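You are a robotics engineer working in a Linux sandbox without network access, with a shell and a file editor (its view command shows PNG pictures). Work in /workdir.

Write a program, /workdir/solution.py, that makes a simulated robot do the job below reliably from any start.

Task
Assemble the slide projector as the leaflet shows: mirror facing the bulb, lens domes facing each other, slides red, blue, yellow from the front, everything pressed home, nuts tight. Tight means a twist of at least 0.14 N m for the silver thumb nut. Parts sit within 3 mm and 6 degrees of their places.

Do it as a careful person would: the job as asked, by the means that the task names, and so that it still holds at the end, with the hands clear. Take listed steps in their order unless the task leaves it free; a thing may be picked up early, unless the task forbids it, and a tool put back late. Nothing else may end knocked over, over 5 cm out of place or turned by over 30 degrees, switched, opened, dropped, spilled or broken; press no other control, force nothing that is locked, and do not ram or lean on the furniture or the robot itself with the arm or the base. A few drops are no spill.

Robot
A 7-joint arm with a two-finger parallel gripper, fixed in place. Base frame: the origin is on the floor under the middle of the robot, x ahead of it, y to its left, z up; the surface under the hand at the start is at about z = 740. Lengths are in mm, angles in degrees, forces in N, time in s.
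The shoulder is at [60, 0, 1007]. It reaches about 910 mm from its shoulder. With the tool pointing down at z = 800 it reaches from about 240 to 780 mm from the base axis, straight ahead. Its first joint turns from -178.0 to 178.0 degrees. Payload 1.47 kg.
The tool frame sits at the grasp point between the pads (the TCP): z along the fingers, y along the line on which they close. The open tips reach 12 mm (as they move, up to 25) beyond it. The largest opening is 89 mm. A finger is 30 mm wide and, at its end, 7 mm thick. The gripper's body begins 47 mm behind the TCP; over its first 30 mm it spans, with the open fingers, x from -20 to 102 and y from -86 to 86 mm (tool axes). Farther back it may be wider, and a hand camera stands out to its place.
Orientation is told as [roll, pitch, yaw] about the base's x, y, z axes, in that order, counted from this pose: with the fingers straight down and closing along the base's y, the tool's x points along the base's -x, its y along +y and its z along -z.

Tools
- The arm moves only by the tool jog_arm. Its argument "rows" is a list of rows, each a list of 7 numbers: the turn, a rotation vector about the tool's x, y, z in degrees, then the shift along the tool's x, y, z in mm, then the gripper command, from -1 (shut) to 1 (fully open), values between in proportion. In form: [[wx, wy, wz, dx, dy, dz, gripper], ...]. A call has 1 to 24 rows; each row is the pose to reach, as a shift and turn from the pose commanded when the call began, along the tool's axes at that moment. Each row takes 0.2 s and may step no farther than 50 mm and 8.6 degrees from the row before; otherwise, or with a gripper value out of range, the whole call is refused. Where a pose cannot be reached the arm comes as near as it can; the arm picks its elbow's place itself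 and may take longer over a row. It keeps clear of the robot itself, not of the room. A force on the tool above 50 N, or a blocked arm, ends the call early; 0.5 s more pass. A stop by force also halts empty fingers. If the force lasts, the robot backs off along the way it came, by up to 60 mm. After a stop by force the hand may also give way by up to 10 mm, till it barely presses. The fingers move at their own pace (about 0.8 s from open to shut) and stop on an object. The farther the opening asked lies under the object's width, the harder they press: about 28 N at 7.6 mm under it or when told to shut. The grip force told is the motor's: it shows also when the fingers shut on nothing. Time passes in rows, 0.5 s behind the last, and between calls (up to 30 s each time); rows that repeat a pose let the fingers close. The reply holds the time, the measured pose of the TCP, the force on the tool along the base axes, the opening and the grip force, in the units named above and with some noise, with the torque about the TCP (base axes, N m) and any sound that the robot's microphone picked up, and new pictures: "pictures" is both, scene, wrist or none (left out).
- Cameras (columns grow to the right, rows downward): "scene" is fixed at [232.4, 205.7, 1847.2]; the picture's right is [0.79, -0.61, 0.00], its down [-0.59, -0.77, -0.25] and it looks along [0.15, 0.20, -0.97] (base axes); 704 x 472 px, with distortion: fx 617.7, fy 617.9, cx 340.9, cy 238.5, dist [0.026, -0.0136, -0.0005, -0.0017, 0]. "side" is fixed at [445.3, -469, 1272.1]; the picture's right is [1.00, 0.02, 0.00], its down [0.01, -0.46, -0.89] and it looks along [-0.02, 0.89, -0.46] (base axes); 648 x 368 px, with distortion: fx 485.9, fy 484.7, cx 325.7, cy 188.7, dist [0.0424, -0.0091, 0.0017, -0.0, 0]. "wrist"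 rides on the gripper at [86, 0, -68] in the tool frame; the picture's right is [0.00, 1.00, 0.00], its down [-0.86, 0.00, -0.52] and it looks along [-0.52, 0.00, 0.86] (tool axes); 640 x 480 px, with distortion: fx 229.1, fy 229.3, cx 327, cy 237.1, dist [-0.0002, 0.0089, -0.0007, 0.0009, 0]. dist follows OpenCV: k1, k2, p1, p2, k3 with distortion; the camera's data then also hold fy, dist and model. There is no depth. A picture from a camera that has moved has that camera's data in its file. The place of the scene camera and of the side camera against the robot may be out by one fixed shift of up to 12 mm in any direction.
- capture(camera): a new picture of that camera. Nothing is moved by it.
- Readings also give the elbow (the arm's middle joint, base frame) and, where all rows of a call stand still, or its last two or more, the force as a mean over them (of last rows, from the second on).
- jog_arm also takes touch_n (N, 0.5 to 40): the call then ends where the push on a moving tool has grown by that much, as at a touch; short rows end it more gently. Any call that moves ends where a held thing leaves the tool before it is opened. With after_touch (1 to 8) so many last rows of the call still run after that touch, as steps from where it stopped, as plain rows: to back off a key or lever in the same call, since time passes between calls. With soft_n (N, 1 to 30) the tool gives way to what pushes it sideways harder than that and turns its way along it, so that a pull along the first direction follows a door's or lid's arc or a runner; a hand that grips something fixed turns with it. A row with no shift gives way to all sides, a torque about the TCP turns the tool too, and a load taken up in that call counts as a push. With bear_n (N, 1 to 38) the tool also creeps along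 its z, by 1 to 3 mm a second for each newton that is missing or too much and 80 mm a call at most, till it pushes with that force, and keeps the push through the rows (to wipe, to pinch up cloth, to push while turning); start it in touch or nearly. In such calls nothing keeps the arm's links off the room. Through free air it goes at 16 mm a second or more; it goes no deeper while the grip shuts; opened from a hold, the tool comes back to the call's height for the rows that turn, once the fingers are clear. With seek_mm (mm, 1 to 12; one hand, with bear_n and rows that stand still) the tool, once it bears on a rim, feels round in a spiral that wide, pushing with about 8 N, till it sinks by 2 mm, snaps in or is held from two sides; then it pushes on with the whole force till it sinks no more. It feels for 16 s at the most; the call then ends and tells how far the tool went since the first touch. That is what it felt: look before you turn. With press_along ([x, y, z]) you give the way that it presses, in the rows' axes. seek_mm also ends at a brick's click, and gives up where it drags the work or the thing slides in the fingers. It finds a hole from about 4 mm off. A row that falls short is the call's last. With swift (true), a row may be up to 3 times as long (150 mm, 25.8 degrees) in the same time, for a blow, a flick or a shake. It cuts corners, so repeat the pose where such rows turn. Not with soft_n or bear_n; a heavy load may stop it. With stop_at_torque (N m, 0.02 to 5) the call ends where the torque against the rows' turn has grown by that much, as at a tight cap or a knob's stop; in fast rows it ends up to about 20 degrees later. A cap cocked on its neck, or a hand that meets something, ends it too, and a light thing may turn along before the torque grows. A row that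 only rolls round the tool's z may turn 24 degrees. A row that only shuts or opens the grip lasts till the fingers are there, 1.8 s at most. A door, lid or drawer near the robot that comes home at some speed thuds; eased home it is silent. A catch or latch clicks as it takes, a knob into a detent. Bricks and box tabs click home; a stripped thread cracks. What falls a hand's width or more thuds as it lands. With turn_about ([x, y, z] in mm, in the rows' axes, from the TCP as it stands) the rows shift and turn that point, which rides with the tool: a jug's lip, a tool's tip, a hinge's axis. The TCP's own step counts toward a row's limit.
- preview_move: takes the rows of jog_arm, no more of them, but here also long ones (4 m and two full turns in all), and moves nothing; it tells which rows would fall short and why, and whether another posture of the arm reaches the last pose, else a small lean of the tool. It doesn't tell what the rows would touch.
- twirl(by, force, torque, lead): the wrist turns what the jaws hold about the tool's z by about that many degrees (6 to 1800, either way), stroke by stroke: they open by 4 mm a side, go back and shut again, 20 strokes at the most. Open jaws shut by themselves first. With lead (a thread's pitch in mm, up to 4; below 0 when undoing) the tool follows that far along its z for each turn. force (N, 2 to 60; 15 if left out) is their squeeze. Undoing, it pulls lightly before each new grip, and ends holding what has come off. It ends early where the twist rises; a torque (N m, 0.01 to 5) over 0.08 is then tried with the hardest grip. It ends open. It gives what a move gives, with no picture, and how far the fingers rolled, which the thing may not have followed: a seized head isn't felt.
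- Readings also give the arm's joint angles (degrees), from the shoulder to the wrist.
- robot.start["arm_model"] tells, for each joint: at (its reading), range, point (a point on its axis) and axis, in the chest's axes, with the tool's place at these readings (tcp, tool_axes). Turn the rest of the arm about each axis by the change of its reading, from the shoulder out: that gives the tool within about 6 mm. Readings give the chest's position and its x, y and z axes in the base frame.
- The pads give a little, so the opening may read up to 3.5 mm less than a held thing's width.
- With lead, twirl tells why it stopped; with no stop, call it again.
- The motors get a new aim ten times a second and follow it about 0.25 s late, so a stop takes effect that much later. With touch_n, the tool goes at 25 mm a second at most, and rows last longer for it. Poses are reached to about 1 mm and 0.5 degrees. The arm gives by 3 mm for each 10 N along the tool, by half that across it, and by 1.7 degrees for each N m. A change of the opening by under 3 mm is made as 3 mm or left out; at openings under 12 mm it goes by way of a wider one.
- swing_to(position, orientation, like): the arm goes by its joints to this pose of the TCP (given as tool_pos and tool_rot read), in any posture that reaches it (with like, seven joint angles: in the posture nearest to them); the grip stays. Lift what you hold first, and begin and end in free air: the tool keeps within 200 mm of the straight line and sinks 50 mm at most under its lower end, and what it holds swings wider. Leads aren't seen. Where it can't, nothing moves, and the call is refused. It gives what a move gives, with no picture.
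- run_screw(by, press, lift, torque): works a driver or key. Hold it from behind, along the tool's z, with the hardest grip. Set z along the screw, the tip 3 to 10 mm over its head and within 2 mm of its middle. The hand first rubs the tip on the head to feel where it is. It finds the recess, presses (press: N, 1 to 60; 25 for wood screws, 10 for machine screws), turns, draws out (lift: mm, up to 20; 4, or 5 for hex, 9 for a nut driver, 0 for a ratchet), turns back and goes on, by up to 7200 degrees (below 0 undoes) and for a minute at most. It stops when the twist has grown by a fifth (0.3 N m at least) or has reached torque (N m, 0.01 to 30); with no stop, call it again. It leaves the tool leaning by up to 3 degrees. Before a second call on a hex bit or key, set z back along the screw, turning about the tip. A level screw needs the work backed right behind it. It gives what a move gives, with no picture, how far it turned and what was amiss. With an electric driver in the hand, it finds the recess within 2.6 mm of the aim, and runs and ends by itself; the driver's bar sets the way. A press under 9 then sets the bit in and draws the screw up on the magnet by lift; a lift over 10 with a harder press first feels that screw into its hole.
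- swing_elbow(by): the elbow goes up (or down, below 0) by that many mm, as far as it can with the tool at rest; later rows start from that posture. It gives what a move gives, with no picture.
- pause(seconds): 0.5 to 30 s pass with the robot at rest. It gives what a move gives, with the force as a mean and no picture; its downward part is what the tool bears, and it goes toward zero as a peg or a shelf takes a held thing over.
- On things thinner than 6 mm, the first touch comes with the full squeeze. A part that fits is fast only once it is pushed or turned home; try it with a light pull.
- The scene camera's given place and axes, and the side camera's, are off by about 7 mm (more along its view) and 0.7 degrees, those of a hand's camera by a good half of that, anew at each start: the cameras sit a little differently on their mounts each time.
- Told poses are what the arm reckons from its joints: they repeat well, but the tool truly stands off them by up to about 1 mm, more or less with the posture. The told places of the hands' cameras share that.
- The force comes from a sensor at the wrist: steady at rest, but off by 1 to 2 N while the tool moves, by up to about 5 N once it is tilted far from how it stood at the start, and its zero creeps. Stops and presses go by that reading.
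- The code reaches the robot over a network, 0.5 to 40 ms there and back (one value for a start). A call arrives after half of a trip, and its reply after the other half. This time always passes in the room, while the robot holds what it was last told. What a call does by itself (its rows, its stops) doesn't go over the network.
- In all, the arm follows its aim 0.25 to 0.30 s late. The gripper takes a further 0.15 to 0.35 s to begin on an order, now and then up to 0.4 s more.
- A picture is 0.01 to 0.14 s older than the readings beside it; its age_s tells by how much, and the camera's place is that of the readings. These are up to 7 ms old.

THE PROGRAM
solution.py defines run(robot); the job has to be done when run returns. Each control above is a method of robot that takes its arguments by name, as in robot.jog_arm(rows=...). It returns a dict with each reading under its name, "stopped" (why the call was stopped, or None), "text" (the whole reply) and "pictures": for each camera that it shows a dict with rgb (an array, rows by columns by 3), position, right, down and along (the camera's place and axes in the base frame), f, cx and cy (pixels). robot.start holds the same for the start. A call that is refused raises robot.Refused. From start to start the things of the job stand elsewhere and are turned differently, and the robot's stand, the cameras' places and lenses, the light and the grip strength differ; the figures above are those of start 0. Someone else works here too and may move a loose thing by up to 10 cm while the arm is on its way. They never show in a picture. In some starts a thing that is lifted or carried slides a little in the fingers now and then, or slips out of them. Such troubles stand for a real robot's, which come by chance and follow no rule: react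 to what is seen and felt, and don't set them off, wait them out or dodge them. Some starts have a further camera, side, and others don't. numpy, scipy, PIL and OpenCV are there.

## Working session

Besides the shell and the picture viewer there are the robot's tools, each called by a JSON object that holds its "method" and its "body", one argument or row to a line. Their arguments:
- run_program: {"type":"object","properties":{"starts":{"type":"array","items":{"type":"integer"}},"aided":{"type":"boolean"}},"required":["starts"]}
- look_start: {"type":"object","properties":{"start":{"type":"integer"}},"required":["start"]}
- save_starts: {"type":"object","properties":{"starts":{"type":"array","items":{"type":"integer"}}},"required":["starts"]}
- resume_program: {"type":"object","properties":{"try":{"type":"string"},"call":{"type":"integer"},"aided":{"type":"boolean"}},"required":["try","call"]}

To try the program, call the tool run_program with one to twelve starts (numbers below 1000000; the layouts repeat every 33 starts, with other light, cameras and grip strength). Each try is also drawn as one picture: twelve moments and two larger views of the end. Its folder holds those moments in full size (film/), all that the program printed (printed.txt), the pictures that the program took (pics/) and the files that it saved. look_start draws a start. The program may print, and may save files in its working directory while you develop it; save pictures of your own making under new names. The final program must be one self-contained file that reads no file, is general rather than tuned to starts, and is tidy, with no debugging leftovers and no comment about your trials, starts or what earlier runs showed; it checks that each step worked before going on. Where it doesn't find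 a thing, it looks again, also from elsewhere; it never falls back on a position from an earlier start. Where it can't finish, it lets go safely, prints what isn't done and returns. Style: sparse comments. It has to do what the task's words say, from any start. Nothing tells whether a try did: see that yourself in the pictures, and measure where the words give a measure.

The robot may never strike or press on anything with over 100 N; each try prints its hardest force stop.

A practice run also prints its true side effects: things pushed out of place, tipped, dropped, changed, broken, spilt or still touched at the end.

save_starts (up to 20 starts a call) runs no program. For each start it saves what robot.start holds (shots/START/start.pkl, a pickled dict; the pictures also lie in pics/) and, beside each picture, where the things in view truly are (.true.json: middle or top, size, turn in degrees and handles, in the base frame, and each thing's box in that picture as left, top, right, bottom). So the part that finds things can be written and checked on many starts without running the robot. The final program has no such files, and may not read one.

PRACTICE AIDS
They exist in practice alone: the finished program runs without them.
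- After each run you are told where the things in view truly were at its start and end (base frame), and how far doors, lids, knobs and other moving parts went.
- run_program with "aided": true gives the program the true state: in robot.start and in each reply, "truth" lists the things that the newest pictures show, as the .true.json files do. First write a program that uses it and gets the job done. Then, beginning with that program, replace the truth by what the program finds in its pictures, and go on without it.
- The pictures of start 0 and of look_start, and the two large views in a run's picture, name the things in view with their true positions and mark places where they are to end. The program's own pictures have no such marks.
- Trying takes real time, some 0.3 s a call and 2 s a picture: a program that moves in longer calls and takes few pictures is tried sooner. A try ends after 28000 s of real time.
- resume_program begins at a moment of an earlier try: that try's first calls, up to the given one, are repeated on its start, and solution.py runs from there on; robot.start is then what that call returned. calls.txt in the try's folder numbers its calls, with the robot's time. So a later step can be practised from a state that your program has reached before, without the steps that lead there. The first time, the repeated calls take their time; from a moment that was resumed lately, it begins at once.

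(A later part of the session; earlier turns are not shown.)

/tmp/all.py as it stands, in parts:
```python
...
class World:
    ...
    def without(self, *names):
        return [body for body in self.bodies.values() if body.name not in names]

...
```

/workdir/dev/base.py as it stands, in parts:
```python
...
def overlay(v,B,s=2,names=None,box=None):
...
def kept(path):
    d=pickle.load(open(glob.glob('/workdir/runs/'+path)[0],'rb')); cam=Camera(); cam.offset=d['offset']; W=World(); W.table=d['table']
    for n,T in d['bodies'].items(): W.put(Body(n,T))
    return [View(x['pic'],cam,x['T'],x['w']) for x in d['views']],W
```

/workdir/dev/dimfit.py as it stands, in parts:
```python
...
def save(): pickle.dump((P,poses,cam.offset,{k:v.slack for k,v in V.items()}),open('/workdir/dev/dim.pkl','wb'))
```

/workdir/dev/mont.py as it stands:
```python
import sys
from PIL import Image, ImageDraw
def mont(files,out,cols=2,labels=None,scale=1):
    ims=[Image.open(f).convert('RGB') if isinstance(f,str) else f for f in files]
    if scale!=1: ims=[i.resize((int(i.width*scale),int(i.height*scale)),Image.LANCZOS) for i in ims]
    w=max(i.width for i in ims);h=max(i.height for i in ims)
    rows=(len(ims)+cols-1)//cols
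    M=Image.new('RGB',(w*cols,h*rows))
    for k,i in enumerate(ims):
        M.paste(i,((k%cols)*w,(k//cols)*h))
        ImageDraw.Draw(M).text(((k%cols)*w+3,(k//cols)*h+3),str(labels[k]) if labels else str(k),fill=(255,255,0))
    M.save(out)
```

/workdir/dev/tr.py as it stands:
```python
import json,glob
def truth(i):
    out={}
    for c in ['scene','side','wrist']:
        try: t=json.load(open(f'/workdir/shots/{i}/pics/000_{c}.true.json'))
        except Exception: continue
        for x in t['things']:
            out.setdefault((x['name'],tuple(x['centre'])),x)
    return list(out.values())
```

```bash
cd /workdir; cat runs/012_start16/printed.txt; grep -v 'travel' runs/012_start16/log.txt | cut -c1-330
```

```text
[21] camera [-0.82 -1.51 -6.83  0.    0.29  0.2 ] {'leaflet': 0.13, 'optics board': 0.55, 'slides board': 0.59, 'bed': 0.47, 'house': 0.6, 'mirror': 0.68, 'lens 1': 0.63, 'lens 2': 0.51, 'filter': 0.58, 'red slide': 0.62, 'blue slide': 0.6, 'yellow slide': 0.65, 'strap': 0.58, 'barrel': 0.45, 'carrier': 0.49, 'cowl': 0.76, 'bulb
[21] == bulb 2.4 23.4 43.4 [1, 0]
[23] relocate bulb [ 0.08  0.2   0.01  0.23 -0.04  0.29] [1.36 0.52]
[25] down None [-0.66 -0.14 -0.67 -0.   -0.04 -0.08] [-0.2 -0.1  0.1]
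[26] grip 23.4 23.6 28.6 [-0.3 -0.1  0.3] [ 0.16 -0.38 -0.78 -0.1  -0.04 -0.08]
[27] lift None 23.6 [ 0.1  0.  -0.4]
[29] aim [ 0.82  0.04  0.35  0.    0.17 -0.  ] [0.45 0.19 0.   0.01 0.04 0.01] 0.47 0.47
[32] above [-0.63 -0.07 14.36]
[33] touch True [ 0.47 -0.17  2.26] [-0.1 -0.2  0.6]
[34] bear 10 None [0.47 0.13 2.06] [-1.6 -3.4  8.5]
[35] bear 20 None [0.47 0.53 2.16] [-3.4 -8.6 20.2]
[39] relocate bulb [ 0.81  1.87  3.04  2.06 -0.66 -0.01] [0.22 0.62]
[42] top [ 0.26  1.39 -0.04]
[43] press 5 [ 0.76  1.49 -0.14] [-0.3 -0.6  5.5]
[44] press 15 [ 1.56  3.19 -0.14] [-0.8 -2.1 15.4]
[45] press 25 [ 2.06  4.79 -0.54] [-2.2 -4.5 25.5]
[46] press 38 [ 2.46  5.69 -0.44] [-4.4 -9.1 38.3]
[47] press 5 [ 1.16  1.89 -0.04] [-0.4 -1.   5.7]
[48] == knob 2.9 27.5 47.5 [3, 0]
[50] relocate knob [-0.94  0.6  -0.01  0.01 -0.06 -0.13] [1.02 0.31]
[52] down None [-0.53 -0.24  1.13  0.1  -0.01  0.27] [-0.2 -0.3  0.4]
[53] grip 27.5 28.1 28.1 [-0.3 -0.4  0.1] [-0.53 -0.14  1.22  0.09 -0.02 -0.03]
[54] lift None 28.1 [ 0.  -0.1 -0.2]
[56] aim [-0.47 -0.01  0.07 -0.01  1.65  0.  ] [-0.24 -0.4  -0.01 -0.    0.02 -0.  ] 0.3 0.52
[59] above [-0.28 -0.45 13.87]
[60] touch True [-0.08  0.75  9.57] [-0.3 -0.1  0.6]
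[61]    >> stopped in row 5: it sank and bears again, or is held from two sides; the commanded pose is now the measured one ['the tool went since the first touch: [-0.2, -1.8, -11.9]', 'heard: snap']
[61] seek stopped in row 5: it sank and bears again, or is held from two sides; the commanded pose is now the measured one [-0.38 -1.15 -2.23] [ 1.5 -0.2  0.4] 
heard: snap
stopped in row 5: it sank and bears again, or is held from two sides; the commanded pose is now the measured one
[62] bear 10 None [-0.38 -1.15 -2.23] [-2.4 -2.7 10.6]
[63] bear 20 None [-0.38 -1.15 -2.23] [-5.7 -5.2 20.1]
[67] relocate knob [ 0.03 -1.43 -2.02  1.08 -0.41 -0.  ] [0.72 0.59]
[70] top [0.09 0.2  2.89]
[71] press 5 [0.29 0.3  2.89] [-1.7 -1.2  5.3]
[72] press 15 [0.29 0.3  2.79] [-5.  -3.9 14.6]
[73] press 25 [0.39 0.3  2.79] [-8.8 -6.3 24.4]
[74] press 38 [0.39 0.4  2.69] [-13.8 -10.1  38.3]
[75] press 5 [0.29 0.3  2.89] [-1.5 -1.5  5.1]
[76] == mirror 2.4 55.8 75.8 [0, 0]
[78] relocate mirror [ 0.28 -0.3  -0.15 -0.55 -0.4   0.13] [1.61 0.68]
[80] down None [ 0.26 -0.4  -0.32 -0.13 -0.26  0.26] [-0.3 -0.2  0.8]
[81] grip 55.8 55.9 27.9 [-0.2 -0.1  0.2] [ 0.24 -0.04 -0.81 -0.13 -0.26  0.26]
[82] lift None 55.9 [-0.1 -0.1  0. ]
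[84] aim [ 0.32  0.01  0.92 -0.   -0.29 -0.05] [-0.33  0.8   0.04 -0.02 -0.03  0.  ] 0.56 0.39
[87] above [-0.44  0.12 28.88]
[88] touch True [ 0.56 -0.28  0.68] [ 0.1 -0.5  0.8]
[89] bear 10 None [0.56 0.02 0.58] [ 0.3 -2.5  8.3]
[90] bear 20 None [0.16 0.22 0.28] [-3.2 -9.1 19.6]
[94] relocate mirror [ 1.05 -0.3  -0.19 -0.22  0.09 -0.45] [-0.15  0.48]
[97] top [-0.11 -0.43  1.07]
[98] press 5 [-0.21 -0.13  0.97] [-0.1 -1.8  4.6]
[99] press 15 [-0.21 -0.13  0.97] [-2.2 -4.7 13.9]
[100] press 25 [-0.21 -0.13  0.87] [-3.6 -9.6 23.3]
[101] press 38 [-0.31 -0.13  0.87] [ -6.1 -16.4  37.5]
[102] press 5 [-0.21 -0.13  0.97] [-0.8 -1.8  4.7]
[103] == lens 1 2.4 55.8 75.8 [1, 0]
[105] relocate lens 1 [ 0.25 -0.06 -0.09 -0.61 -0.2   0.7 ] [2.04 0.64]
[107] down None [-0.11 -0.43  0.01  0.1  -0.39 -0.35] [0.2 0.  0.3]
[108] grip 55.8 55.9 27.9 [0.1 0.1 0.5] [-0.03 -0.37 -0.39  0.1  -0.29 -0.35]
[109] lift None 55.9 [-0.1 -0.2 -0.7]
[111] aim [-0.11 -0.08  0.93  0.2   0.1   0.09] [ 0.14 -0.19  0.    0.    0.    0.  ] 0.67 0.25
[114] above [ 0.14 -0.62 29.31]
[115] touch True [ 0.54 -0.32  0.31] [ 1.2 -0.8  0.9]
[116] bear 10 None [0.44 0.08 0.21] [ 1.8 -1.9  6. ]
[117] bear 20 None [0.54 0.08 0.11] [-2.3 -9.6 20.7]
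[121] relocate lens 1 [ 0.89 -0.92 -0.42 -0.42 -0.75 -0.66] [0.28 0.72]
[121] == lens 2 2.5 55.8 75.8 [0, 0]
[123] relocate lens 2 [-0.1  -0.1  -0.11 -0.24 -0.11  0.24] [1.99 0.69]
[125] down None [-0.43  0.27  0.55  0.15 -0.09  0.19] [-0.1 -0.2  0.3]
[126] grip 55.8 55.9 27.9 [-0.1 -0.2  0.3] [-0.49  0.35  0.35  0.15 -0.09  0.19]
[127] lift None 55.9 [-0.3  0.4 -0.1]
[130] aim [-0.5   0.03 -0.02  0.02  0.32 -0.01] [-0.2  -0.19 -0.06 -0.01 -0.   -0.  ] 0.64 0.48
[133] above [-1.1   0.76 28.77]
[134] touch True [-0.1   0.16  0.47] [-0.5  0.2  1. ]
[135] bear 10 None [0.4  0.66 0.37] [-1.9 -0.5  7.7]
[136] bear 20 None [0.4  0.66 0.17] [-5.4 -5.3 17.9]
[140] relocate lens 2 [-0.3   0.21  0.03 -0.15 -0.18  0.03] [0.74 0.69]
[140] == filter 2.4 55.8 75.8 [0, 0]
[143] relocate filter [ 0.3  -0.04 -0.11 -0.17 -0.14 -0.05] [2.03 0.63]
[145] down None [-1.13  0.22  0.47  0.   -0.13  0.07] [-0.3  0.1  0.9]
[146] grip 55.8 55.9 27.2 [-0.1  0.1  0.5] [-1.01  0.06  0.47  0.   -0.13  0.07]
[147] lift None 55.9 [ 0.3  0.1 -0.1]
[149] aim [ 0.62  0.    0.   -0.07  0.48  0.05] [ 0.52 -0.18 -0.03  0.01  0.01  0.  ] 0.57 0.29
[152] above [ 0.53 -0.52 29.45]
[153] touch True [-0.47 -0.32  0.45] [0.1 0.  1.1]
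[154] bear 10 None [0.23 0.48 0.45] [-0.6 -4.3  9.2]
[155] bear 20 None [0.13 0.48 0.25] [-3.6 -9.1 20.5]
[159] relocate filter [ 0.27 -0.23  0.44 -0.63 -0.74  0.14] [0.42 0.73]
[162] top [ 0.59 -0.24  0.71]
[163] press 5 [0.79 0.26 0.71] [ 0.7 -1.1  4.2]
[164] press 15 [0.49 0.56 0.61] [-2.1 -5.7 14.8]
[165] press 25 [0.39 0.56 0.51] [ -4.6 -10.2  25.1]
[166] press 38 [0.39 0.66 0.51] [ -8.3 -15.8  38. ]
[167] press 5 [0.29 0.56 0.61] [ 1.  -0.9  4.4]
[168] == house 4.5 76.5 88.8 [13, 15]
[170] relocate house [ 0.51  0.24 -0.06  0.07  0.02 -0.06] [0.71 0.84]
[172] down None [ 0.19 -0.37  0.15  0.02  0.07 -0.08] [-0.2 -0.1  0.1]
[173] grip 76.5 76.3 27.9 [0.1 1.5 0.2] [ 0.19 -0.2  -0.07  0.04  0.06 -0.17]
[174] lift None 76.3 [ 0.  -0.3 -2.8]
[176] aim [-0.45  0.1   0.18  0.12 -0.2   0.08] [0. 0. 0. 0. 0. 0.] 0.75 0.0
[179] above [ 0.38 -0.7  68.43]
[181] touch True [-0.42  0.4   0.43] [-0.3 -0.3 -2. ]
[182] bear 10 None [-0.02  1.3  -0.07] [-3.  -2.   8.9]
[183] bear 20 None [-0.02  1.4  -0.37] [-4.6 -4.4 16.1]
[187] relocate house [ 0.04  0.21 -0.06 -0.02  0.04  0.06] [-0.08  0.82]
[189]    >> stopped in row 3: the held thing left the tool; the commanded pose is now the measured one []
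[190] top [-4.85  7.33 18.99]
[191] press 5 [-4.75  7.43 18.99] [-1.1 -1.9  4.6]
[192] press 15 [-4.65  7.53 18.89] [-3.6 -7.  15.2]
[193] press 25 [-4.65  7.73 18.49] [ -3.7 -10.7  23.1]
[194] press 38 [-4.45  7.83 18.49] [ -6.5 -18.6  36.6]
[195] press 5 [-4.85  7.73 18.59] [-1.1 -1.9  4.7]
[196] == cowl 2.9 41 61 [1, 0]
[198] relocate cowl [ 0.61  0.01 -0.12  0.1   0.23  0.09] [2.18 0.78]
[200] down None [-0.19  0.21 -0.15 -0.21 -0.16  0.08] [-0.1  0.3  0. ]
[201] grip 41 40.8 27.9 [-0.3 -0.1  0.3] [-0.13  0.6  -0.24  0.09 -0.26  0.08]
[202] lift None 40.8 [ 0.3  0.  -0.4]
[204] aim [-0.3  -0.    0.06  0.09  0.25 -0.  ] [ 0.98 -0.02  0.07 -0.    0.01 -0.  ] 0.67 0.51
[207] above [ 0.06 -0.4  15.29]
[208] touch True [ 0.66 -0.7  11.09] [ 0.1  0.3 -0.3]
[209]    >> stopped in row 5: it sank and bears again, or is held from two sides; the commanded pose is now the measured one ['the tool went since the first touch: [0.1, -1.1, -0.2]']
[209] seek stopped in row 5: it sank and bears again, or is held from two sides; the commanded pose is now the measured one [ 0.46 -1.3   4.09] [-0.3 -0.5  1.3] 
stopped in row 5: it sank and bears again, or is held from two sides; the commanded pose is now the measured one
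[210] bear 10 None [ 0.46 -0.8   3.99] [-1.9 -3.8  9. ]
[211] bear 20 None [0.16 0.4  0.59] [-3.5 -7.1 16.2]
[215] relocate cowl [ 0.49 -0.58  3.75 -0.36  0.1  -0.  ] [0.48 0.68]
[218] top [-0.12 -0.09  2.02]
[219] press 5 [0.08 0.21 2.02] [-0.5  0.4  4. ]
[220] press 15 [-0.02  0.61  1.62] [-2.8 -5.  15.4]
[221]    >> None ['heard: snap']
[221] press 25 [-0.32  0.51  0.72] [-5.3 -9.9 25.4]
[222] press 38 [-0.32  0.71  0.72] [ -7.7 -15.1  37.3]
[223] press 5 [0.08 0.21 0.82] [-2.4 -0.1  4.1]
[224] == barrel 2.2 68 88 [2, 0]
[227] relocate barrel [ 0.61  0.56 -0.02 -0.19  0.39 -0.64] [0.66 0.41]
[229] down None [ 0.16  0.27  0.91  0.06  0.17 -0.06] [0.  0.2 0.1]
[230] grip 68 68.0 27.2 [-0.2 -0.1  0.5] [ 0.17  0.27  0.71 -0.24  0.07 -0.06]
[231] lift None 68.0 [-0.2  0.  -1. ]
[233] aim [ 0.27 -0.04 -0.57  0.06  0.11 -0.09] [-0.07 -0.2   0.02  0.    0.01  0.  ] 0.41 0.45
[236] above [-0.83  0.8  21.97]
[237] touch True [0.57 0.2  0.87] [ 0.3  0.2 -0.7]
[238] bear 10 None [0.77 0.1  0.67] [-4.  -1.7  9.1]
[239] bear 20 None [0.47 0.4  0.07] [-7.4 -4.2 17.7]
[243] relocate barrel [ 0.36 -0.37  0.26 -0.01 -0.01 -0.11] [-0.31  0.58]
[246] top [-0.83 -0.05  0.18]
[247] press 5 [-0.43  0.25 -0.32] [-1.6 -1.2  4.2]
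[248] press 15 [-0.03  0.25 -0.32] [-5.8 -4.4 15.2]
[249] press 25 [-0.03  0.25 -0.32] [-9.7 -8.  25.6]
[250] press 38 [-0.03  0.35 -0.32] [-14.6 -12.   38.2]
[251] press 5 [-0.03  0.25 -0.22] [-2.3 -1.6  6.8]
[252] == strap 6.1 22 42 [0, 0]
[254] relocate strap [-0.3  -0.65 -0.01 -0.    0.04 -0.31] [2.11 0.65]
[256] down None [-0.51 -0.28  1.4   0.26  0.12 -0.04] [-0.1  0.4 -0.4]
[257] grip 22 21.9 28.2 [-0.5 -0.2  0.3] [-0.23 -0.85  1.4   0.26  0.12  0.06]
[258] lift None 21.9 [-0.2  0.  -1.4]
[260] aim [ 0.81  0.07 -0.62 -0.1  -1.17  0.13] [-0.04  0.07  0.01  0.    0.01  0.  ] 0.69 0.45
[263] above [ 0.85  0.24 20.25]
[264] touch True [ 0.55  0.04 18.65] [-0.1  0.3 -1.2]
[265]    >> None ['the tool went since the first touch: [-1.8, -0.6, -1.1]']
[265] seek None [-1.75 -0.56 -1.85] [ 1.3 -7.8  6.6] 
[266] bear 10 None [-1.75 -0.56 -1.95] [ 1.6 -7.3  8.2]
[267] bear 20 None [-1.75 -0.56 -1.95] [ -2.4 -10.3  17.9]
[271] relocate strap [-0.41  0.59  2.15  0.44 -0.78 -0.24] [1.25 0.76]
[271] == nut 1 4.5 21.6 41.6 [3, 0]
[273] relocate nut 1 [-0.16 -0.01  0.   -0.11 -0.05  0.3 ] [0.55 0.68]
[275] down None [-0.09  0.22  0.1  -0.22  0.   -0.31] [ 0.  -0.2  0.2]
[276] grip 21.6 21.6 28.4 [-0.1 -0.1  0.2] [-0.09  0.22  0.1  -0.22  0.   -0.31]
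[277] lift None 21.6 [ 0.  -0.1 -0.4]
[279] aim [-0.37  0.03 -0.13 -0.05  0.35  0.  ] [-0.02 -1.06  0.01 -0.01  0.01 -0.  ] 0.58 0.44
[282] above [ 0.82 -0.12 12.76]
[283] touch True [-0.38 -0.22  9.06] [-0.1 -0.2 -0.2]
[284]    >> stopped in row 5: it sank and bears again, or is held from two sides; the commanded pose is now the measured one ['the tool went since the first touch: [-1.1, -0.9, -4.6]']
[284] seek stopped in row 5: it sank and bears again, or is held from two sides; the commanded pose is now the measured one [-1.38 -1.42  4.56] [0.1 0.4 0.4] 
stopped in row 5: it sank and bears again, or is held from two sides; the commanded pose is now the measured one
[285]    >> None ['fingers rolled: 1060.0', 'strokes: 7']
[285] 623.2 
fingers rolled: 1060.0
strokes: 7 [-1.08 -0.72  0.76] None
[286]    >> None ['fingers rolled: 900.0', 'strokes: 6']
[286] 683.9 
fingers rolled: 900.0
strokes: 6 [-0.98 -0.12 -2.04] None
[287]    >> the twist at the wrist rose to the torque asked for ['fingers rolled: 196.0', 'strokes: 5', 'stopped: the twist at the wrist rose to the torque asked for']
[287] 724.9 
fingers rolled: 196.0
strokes: 5
stopped: the twist at the wrist rose to the torque asked for [-1.08 -0.82 -2.34] the twist at the wrist rose to the torque asked for
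[290] relocate nut 1 [-0.7   0.49  1.53 -0.79  0.1   0.  ] [-0.45  0.75]
[290] == nut 2 4.3 21.6 41.6 [3, 0]
[292] relocate nut 2 [-0.38  0.03  0.02  0.04  0.12 -0.17] [0.49 0.59]
[294] down None [-0.08 -0.09 -0.33 -0.36  0.32 -0.11] [ 0.3 -0.2 -0.2]
[295] grip 21.6 21.9 27.6 [-0.4 -0.2 -0.4] [-0.2   0.09  0.08 -0.36  0.32 -0.11]
[296] lift None 21.9 [-0.1 -0.6 -0.8]
[298] aim [ 0.26  0.02 -0.2  -0.03 -2.29 -0.  ] [-0.6  -0.18 -0.02 -0.02  0.   -0.  ] 0.54 0.48
[301] above [-0.25 -0.68 12.68]
[302] touch True [ 0.15 -0.08  8.98] [-0.5 -0.4 -0.6]
[303]    >> stopped in row 5: it sank and bears again, or is held from two sides; the commanded pose is now the measured one ['the tool went since the first touch: [-1.4, -0.5, -3.8]']
[303] seek stopped in row 5: it sank and bears again, or is held from two sides; the commanded pose is now the measured one [-1.05 -0.58  5.08] [ 0.  -0.3  0.2] 
stopped in row 5: it sank and bears again, or is held from two sides; the commanded pose is now the measured one
[304]    >> None ['fingers rolled: 1080.0', 'strokes: 7']
[304] 815.4 
fingers rolled: 1080.0
strokes: 7 [-1.55 -0.18  3.08] None
[305]    >> None ['fingers rolled: 900.0', 'strokes: 6']
[305] 875.0 
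fingers rolled: 900.0
strokes: 6 [-1.55 -0.18  0.48] None
[306]    >> the twist at the wrist rose to the torque asked for ['fingers rolled: 163.0', 'strokes: 4', 'stopped: the twist at the wrist rose to the torque asked for']
[306] 907.5 
fingers rolled: 163.0
strokes: 4
stopped: the twist at the wrist rose to the torque asked for [-1.45 -0.28  0.28] the twist at the wrist rose to the torque asked for
[309] relocate nut 2 [-0.11  0.22  0.83 -0.58  0.31 -0.  ] [-0.1   0.68]
[309] == carrier 2.5 73.6 88.8 [0, 0]
[311] relocate carrier [ 0.01  0.3   0.1  -0.17 -0.    0.08] [1.13 0.5 ]
[313] down None [ 0.46  1.45  0.88  0.07 -0.07  0.32] [-0.3 -0.4 -1. ]
[314] grip 73.6 73.6 27.8 [-0.4 -0.2 -1. ] [ 0.14  0.87 -0.02  0.17 -0.07  0.12]
[315] lift None 73.6 [-0.6 -1.1 -1.7]
[318] aim [-0.12 -0.07 -0.16 -0.03  0.05  0.04] [-0.21  0.06 -0.   -0.    0.   -0.  ] 0.56 0.51
[321] above [-0.33 -0.33 14.42]
[322] touch True [0.37 0.07 0.22] [-0.4 -1.2  0.3]
[323] bear 10 None [0.77 0.47 0.12] [-1.8 -2.8  7.8]
[324] bear 20 None [ 0.77  0.57 -0.28] [-5.5 -5.5 19.3]
[328] relocate carrier [ 0.45  0.76  0.06  0.18  0.02 -0.04] [-0.76  0.63]
[331] top [-0.38  0.13  0.4 ]
[332] press 5 [-0.18  0.33  0.3 ] [-2.1 -2.2  4.6]
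[333] press 15 [-0.18  0.33  0.2 ] [-4.8 -5.2 13.8]
[334] press 25 [-0.18  0.43  0.2 ] [ -8.1 -10.2  25.8]
[335] press 38 [-0.08  0.43  0.2 ] [-11.9 -12.2  37.1]
[336] press 5 [-0.18  0.33  0.3 ] [-1.9 -1.9  4.6]
[337] == red slide 2.2 3 23 [1, 0]
[339] relocate red slide [-0.15  0.22  0.01  0.15  0.15 -0.16] [0.75 0.76]
[341] down None [-0.44  0.16  0.76  0.2   0.26  0.17] [-0.5 -0.4 -1.1]
[342] grip 3 2.7 24.8 [-0.3 -0.4 -1. ] [ 0.42  0.56 -0.34  0.2   0.26  0.07]
[343] lift None 2.7 [-0.3 -0.2 -1.5]
[345] aim [-0.3   0.02 -0.04  0.02 -1.04  0.03] [-0.   -0.22  0.   -0.   -0.    0.  ] 0.89 0.51
[348] above [-0.03 -0.27 28.35]
[349] touch True [-0.13  0.03  0.95] [-0.3 -0.4 -0.2]
[350] bear 10 None [ 1.17  1.03 -0.15] [-1.  -0.6  9.1]
[351] bear 20 None [ 3.27  3.43 -3.75] [ 0.8  1.6 15. ]
[355] relocate red slide [ 0.77  0.84  0.13  0.05  0.19 -0.04] [-0.24  0.85]
[358] top [ 0.12  0.53 -1.88]
[359] press 5 [ 0.22  1.23 -2.78] [0.8 0.9 4.7]
[360] press 15 [ 1.12  2.23 -6.48] [-0.7 -1.  14.2]
[361] press 25 [ 2.82  4.33 -6.98] [-0.9 -0.9 23.6]
[362] press 38 [ 4.72  7.03 -7.58] [-1.7 -1.7 37.2]
[363] press 5 [ 1.02  1.63 -6.18] [1.3 1.4 5.2]
[364] == blue slide 2.2 3 23 [0, 0]
[366] relocate blue slide [ 0.08  0.14  0.01  0.04  0.05 -0.2 ] [0.54 0.77]
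[368] down None [-0.63 -0.25  0.34 -0.19 -0.02 -0.26] [-0.2 -0.1 -0.7]
[369] grip 3 2.7 24.7 [-0.3 -0.3 -0.8] [-0.63 -0.25  0.44 -0.19 -0.02 -0.26]
[370] lift None 2.7 [-0.2 -0.4 -0.7]
[372] aim [ 0.19  0.03  0.06 -0.04  0.46  0.06] [-0.05 -0.61 -0.   -0.   -0.   -0.  ] 0.9 0.4
[375] above [ 0.42  0.64 28.91]
[376] touch True [ 0.62  0.34 18.91] [-0.2 -0.1  0. ]
[377]    >> None ['the tool went since the first touch: [-1.4, 1.5, -1.2]']
[377] seek None [-1.18  2.04 17.91] [-0.4 -3.4  5.9] 
[378] bear 10 None [-0.08  3.14 17.31] [-0.3 -3.1  8.9]
[379] bear 20 None [ 1.22  4.04 17.21] [-1.6 -4.7 18. ]
[383] relocate blue slide [-0.9   1.33  0.23 -0.38 -0.36 -0.74] [-0.18  0.75]
[383] == yellow slide 2.2 3 23 [0, 0]
[385] relocate yellow slide [-0.56  0.05  0.01  0.23  0.24  0.24] [0.94 0.76]
[387] down None [ 0.09 -0.06  0.43  0.04 -0.07 -0.1 ] [-0.2 -0.4 -1. ]
[388] grip 3 2.7 24.8 [-0.1 -0.3 -0.9] [ 0.16 -0.13 -0.67  0.04 -0.07 -0.1 ]
[389] lift None 2.7 [-0.2 -0.3 -1. ]
[391] aim [-0.32  0.03 -0.11  0.05 -1.18  0.05] [-0.39  0.05 -0.   -0.01 -0.01 -0.  ] 0.87 0.35
[394] above [-0.68 -0.53 29.12]
[395] touch True [-0.18  0.67 27.02] [-0.7 -0.8 -0.9]
[396]    >> None ['the tool went since the first touch: [2.0, 0.9, -0.1]']
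[396] seek None [ 3.72  3.37 26.32] [-2.4 -1.1  5.5] 
[397] bear 10 None [ 3.72  3.47 26.12] [-3.  -2.6  9.7]
[398] bear 20 None [ 3.82  3.67 26.02] [-6.1 -5.8 19. ]
[402] relocate yellow slide [-0.95  1.17  0.13 -0.31 -0.27 -1.98] [0.32 0.6 ]
```

View /workdir/runs/012_start16/film.png

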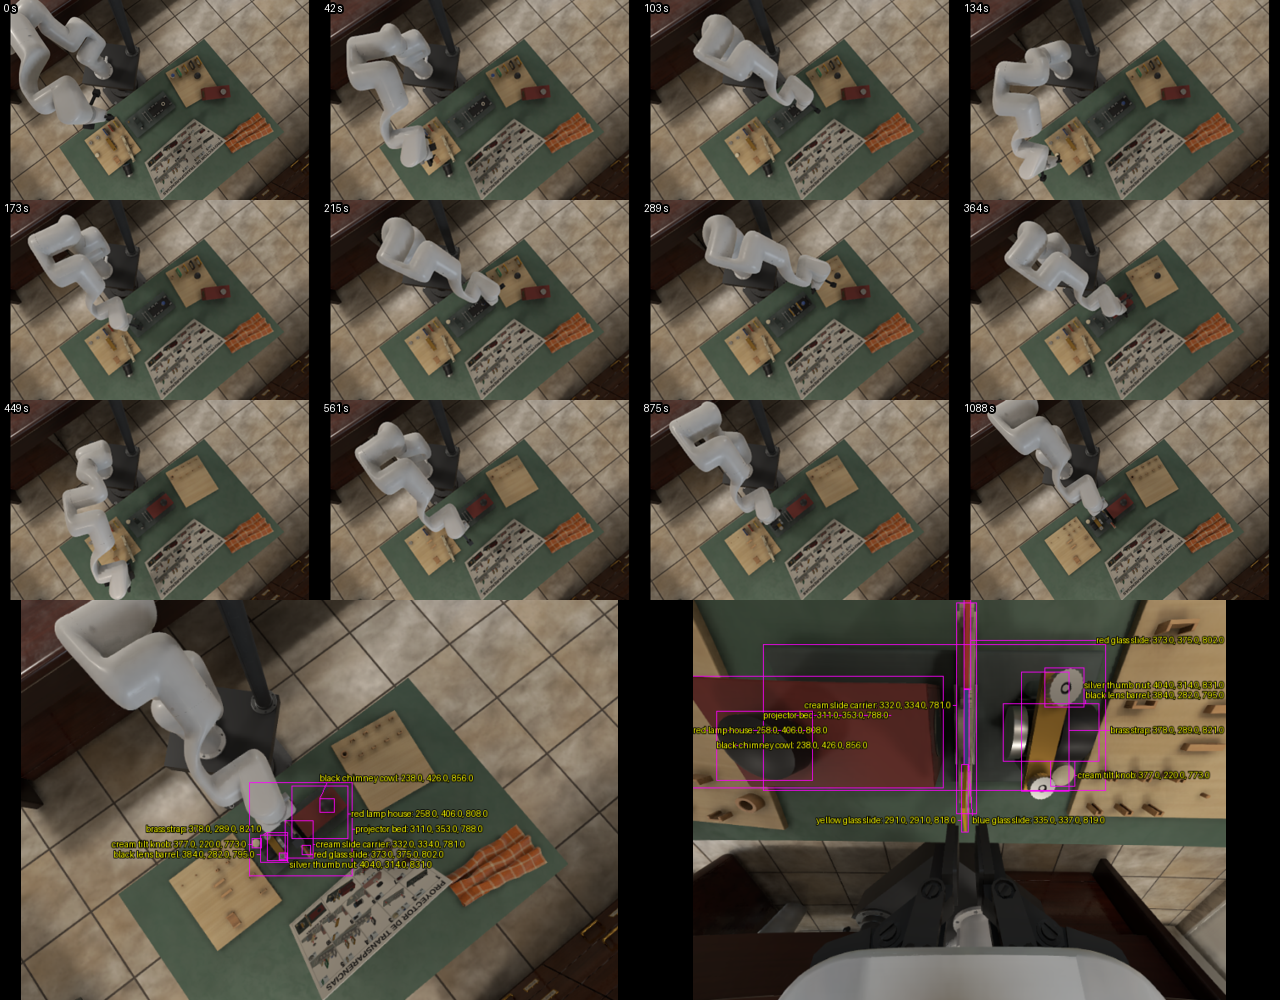

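```bash
cd /workdir; ls runs/00[3-8]*/pics | head -80; ls /tmp/*.png | head -60; python3 - <<'E'
exec(open('/workdir/dev/tr.py').read())
import numpy as np
o=[]
for s in range(33):
    b=[x for x in truth(s) if 'bed' in x['name']][0]
    o.append(round((b['yaw']+90-np.degrees(np.arctan2(b['centre'][1],b['centre'][0]-60))+180)%360-180))
print(o)
E
```

```text
runs/003_start0/pics:
000_scene.json
000_scene.png
000_side.json
000_side.png
000_wrist.json
000_wrist.png
001_scene.json
001_scene.png
003_wrist.json
003_wrist.png
005_wrist.json
005_wrist.png
008_wrist.json
008_wrist.png
011_wrist.json
011_wrist.png
014_wrist.json
014_wrist.png
018_wrist.json
018_wrist.png
020_wrist.json
020_wrist.png

runs/004_start0/pics:
000_scene.json
000_scene.png
000_side.json
000_side.png
000_wrist.json
000_wrist.png
005_wrist.json
005_wrist.png
011_wrist.json
011_wrist.png
017_wrist.json
017_wrist.png
023_wrist.json
023_wrist.png
029_wrist.json
029_wrist.png
035_wrist.json
035_wrist.png
041_wrist.json
041_wrist.png
047_wrist.json
047_wrist.png
053_wrist.json
053_wrist.png
059_wrist.json
059_wrist.png
065_wrist.json
065_wrist.png
071_wrist.json
071_wrist.png
077_wrist.json
077_wrist.png

runs/005_start0/pics:
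000_scene.json
000_scene.png
000_side.json
000_side.png
000_wrist.json
000_wrist.png
005_wrist.json
005_wrist.png
011_wrist.json
011_wrist.png
017_wrist.json
017_wrist.png
023_wrist.json
023_wrist.png
029_wrist.json
029_wrist.png
035_wrist.json
035_wrist.png
041_wrist.json
041_wrist.png
047_wrist.json
/tmp/a.png
/tmp/b.png
/tmp/c.png
/tmp/m.png
/tmp/o11.png
/tmp/o13.png
/tmp/o19.png
/tmp/o20.png
/tmp/o21.png
/tmp/o26.png
/tmp/o30.png
/tmp/o35.png
/tmp/o6.png
/tmp/o9.png
[8, 92, -148, 114, 162, 87, 110, 154, -69, 93, -149, -12, -85, -169, 13, 83, -9, -89, 81, -81, 69, 7, 73, -104, -61, 143, 127, -96, 100, 4, 76, -109, 41]
```

```bash
cd /workdir; ls runs/012_start16/*.pkl | tail -12; cat > /tmp/s.py <<'E'
exec(open('/workdir/dev/base.py').read())
ims=[]
for k,n in (('k*_red_slide_aim*',['carrier','red slide']),('k*_blue_slide_aim*',['carrier','blue slide']),('k*_yellow_slide_aim*',['carrier','yellow slide']),('k*_knob_aim*',['knob']),('k005*',['knob']),('k*_strap_aim*',['strap','bed'])):
    V,W=kept('012_start16/'+k); ims.append(overlay(V[0],W.without(),4 if 'knob' in n else 2,n,(520,520)))
mont(ims,'/tmp/m.png',3)
E
python3 /tmp/s.py
```

```text
runs/012_start16/k038_carrier.pkl
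runs/012_start16/k039_carrier_aim.pkl
runs/012_start16/k040_carrier.pkl
runs/012_start16/k041_red_slide.pkl
runs/012_start16/k042_red_slide_aim.pkl
runs/012_start16/k043_red_slide.pkl
runs/012_start16/k044_blue_slide.pkl
runs/012_start16/k045_blue_slide_aim.pkl
runs/012_start16/k046_blue_slide.pkl
runs/012_start16/k047_yellow_slide.pkl
runs/012_start16/k048_yellow_slide_aim.pkl
runs/012_start16/k049_yellow_slide.pkl
```

View /tmp/m.png

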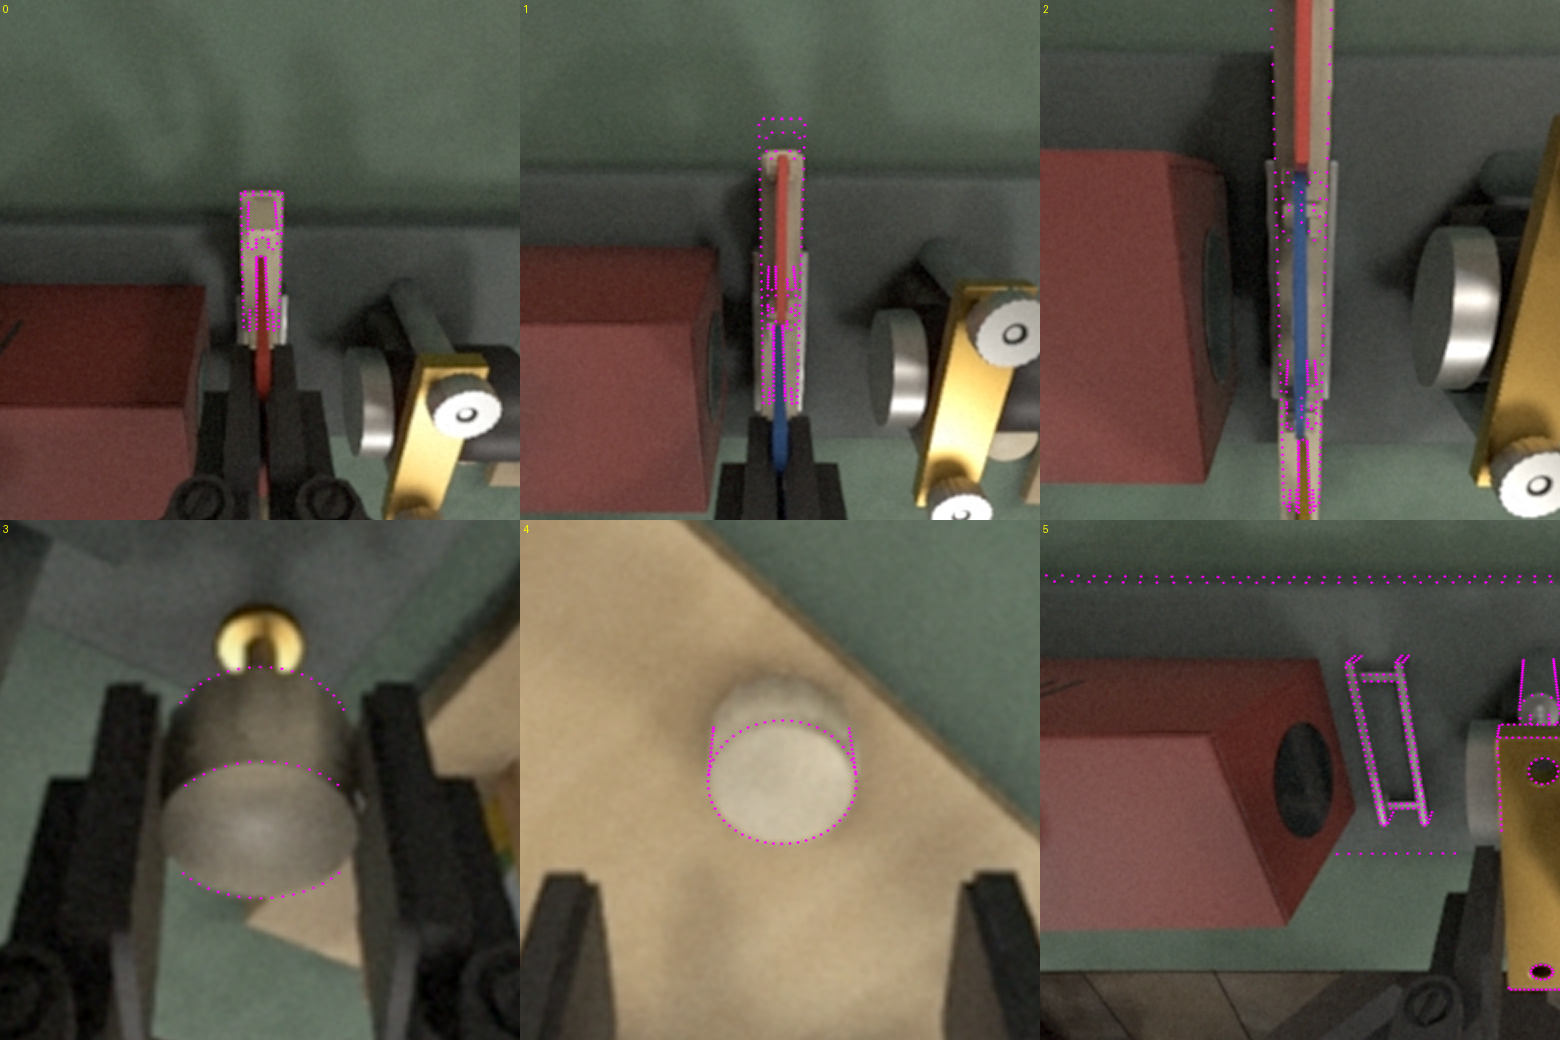

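```bash
cd /workdir; python3 - <<'E'
import glob,sys
sys.path.insert(0,'dev')
from mont import mont
f=sorted(glob.glob('runs/00[34]_start0/pics/*wrist.png'))
mont(f,'/tmp/m.png',6,[x[5:8]+x[-14:-10] for x in f],0.4)
E
```

```text
(no output)
```

View /tmp/m.png

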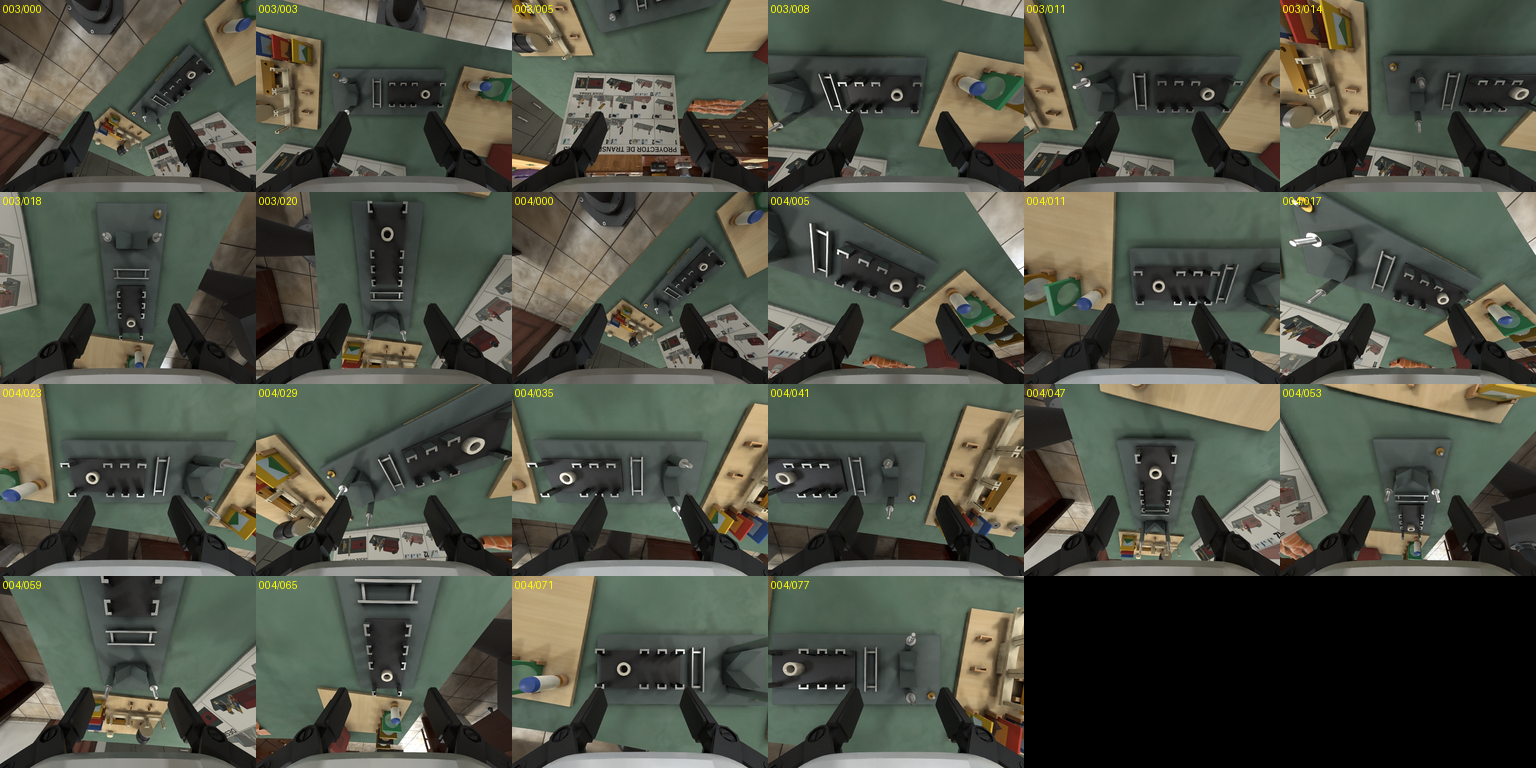

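```bash
cd /workdir; python3 - <<'E'
import glob,sys
sys.path.insert(0,'dev')
from mont import mont
f=sorted(glob.glob('runs/00[567]_start0/pics/*wrist.png'))+sorted(glob.glob('runs/008*/pics/*wrist.png'))
print(len(f))
mont(f,'/tmp/m.png',10,[x[5:8]+x[-14:-10] for x in f],0.22)
E
ls runs/00[5-8]*/ | head -60; ls /workdir /workdir/dev
```

```text
78
runs/005_start0/:
calls.txt
film
film.png
pics
printed.txt
shots.pkl
solution.py

runs/006_start0/:
calls.txt
film
film.png
pics
printed.txt
shots.pkl
solution.py

runs/007_start0/:
calls.txt
film
film.png
pics
printed.txt
shots.pkl
solution.py

runs/008_start2/:
calls.txt
film
film.png
pics
printed.txt
shots.pkl
solution.py

runs/008_start21/:
calls.txt
film
film.png
pics
printed.txt
shots.pkl
solution.py
/workdir:
dev
pics
runs
shots
solution.py
src
start0

/workdir/dev:
ba.py
base.py
build.py
dbg.py
dim.pkl
dimfit.py
ed.py
geo.py
he0.npy
kin.py
lib0.py
m0.py
models_p.py
mont.py
off.py
off.sh
plantest.py
show.py
t_survey.py
tr.py
view.py
```

View /tmp/m.png

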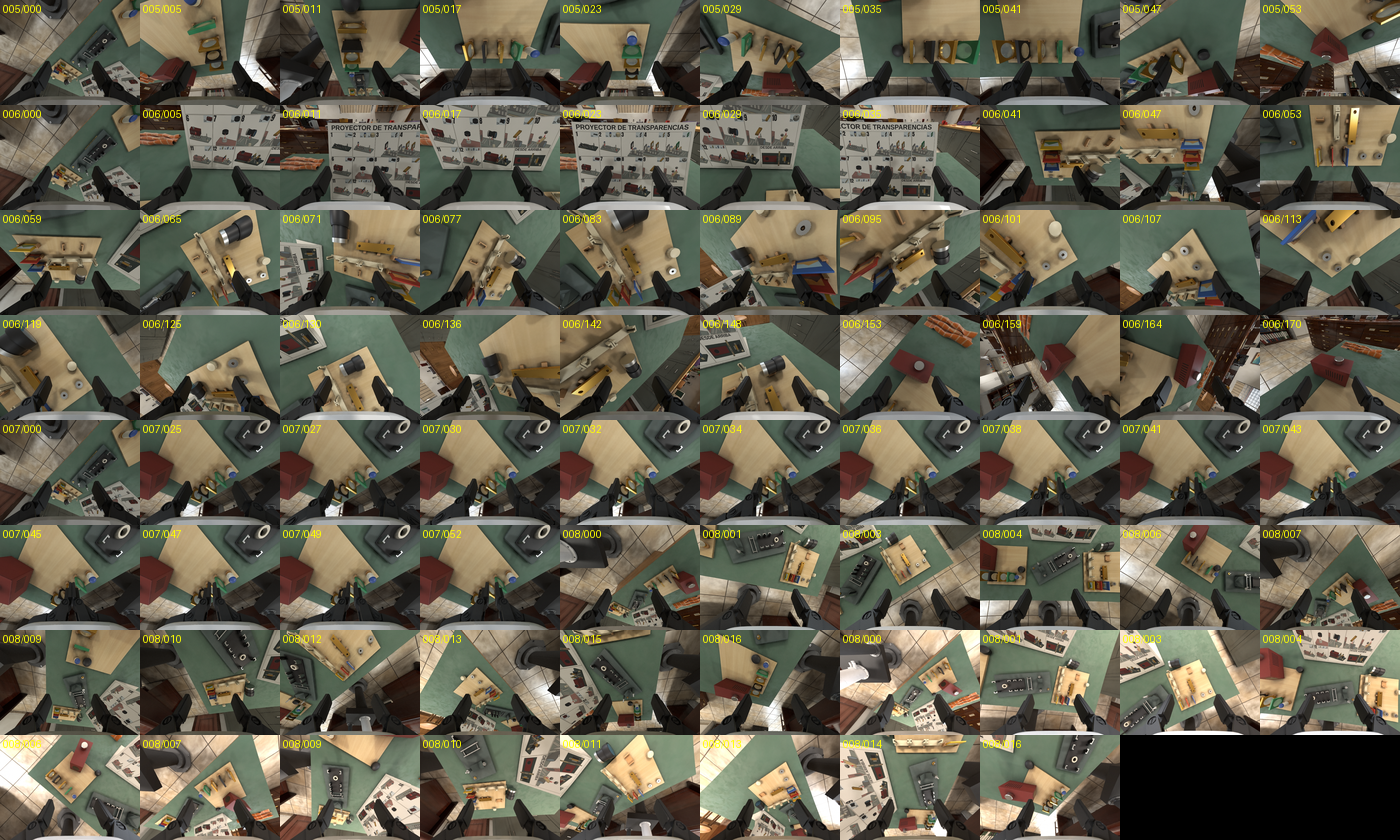

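```bash
cd /workdir; python3 - <<'E'
from PIL import Image
a=Image.open('runs/006_start0/pics/011_wrist.png').crop((200,110,640,350)).resize((1320,720),Image.LANCZOS)
b=Image.open('runs/006_start0/pics/029_wrist.png').crop((0,60,440,300)).resize((1320,720),Image.LANCZOS)
M=Image.new('RGB',(1320,1440)); M.paste(a,(0,0)); M.paste(b,(0,720))
M.point(lambda v:min(255,int(v*1.5))).save('/tmp/m.png')
E
```

```text
(no output)
```

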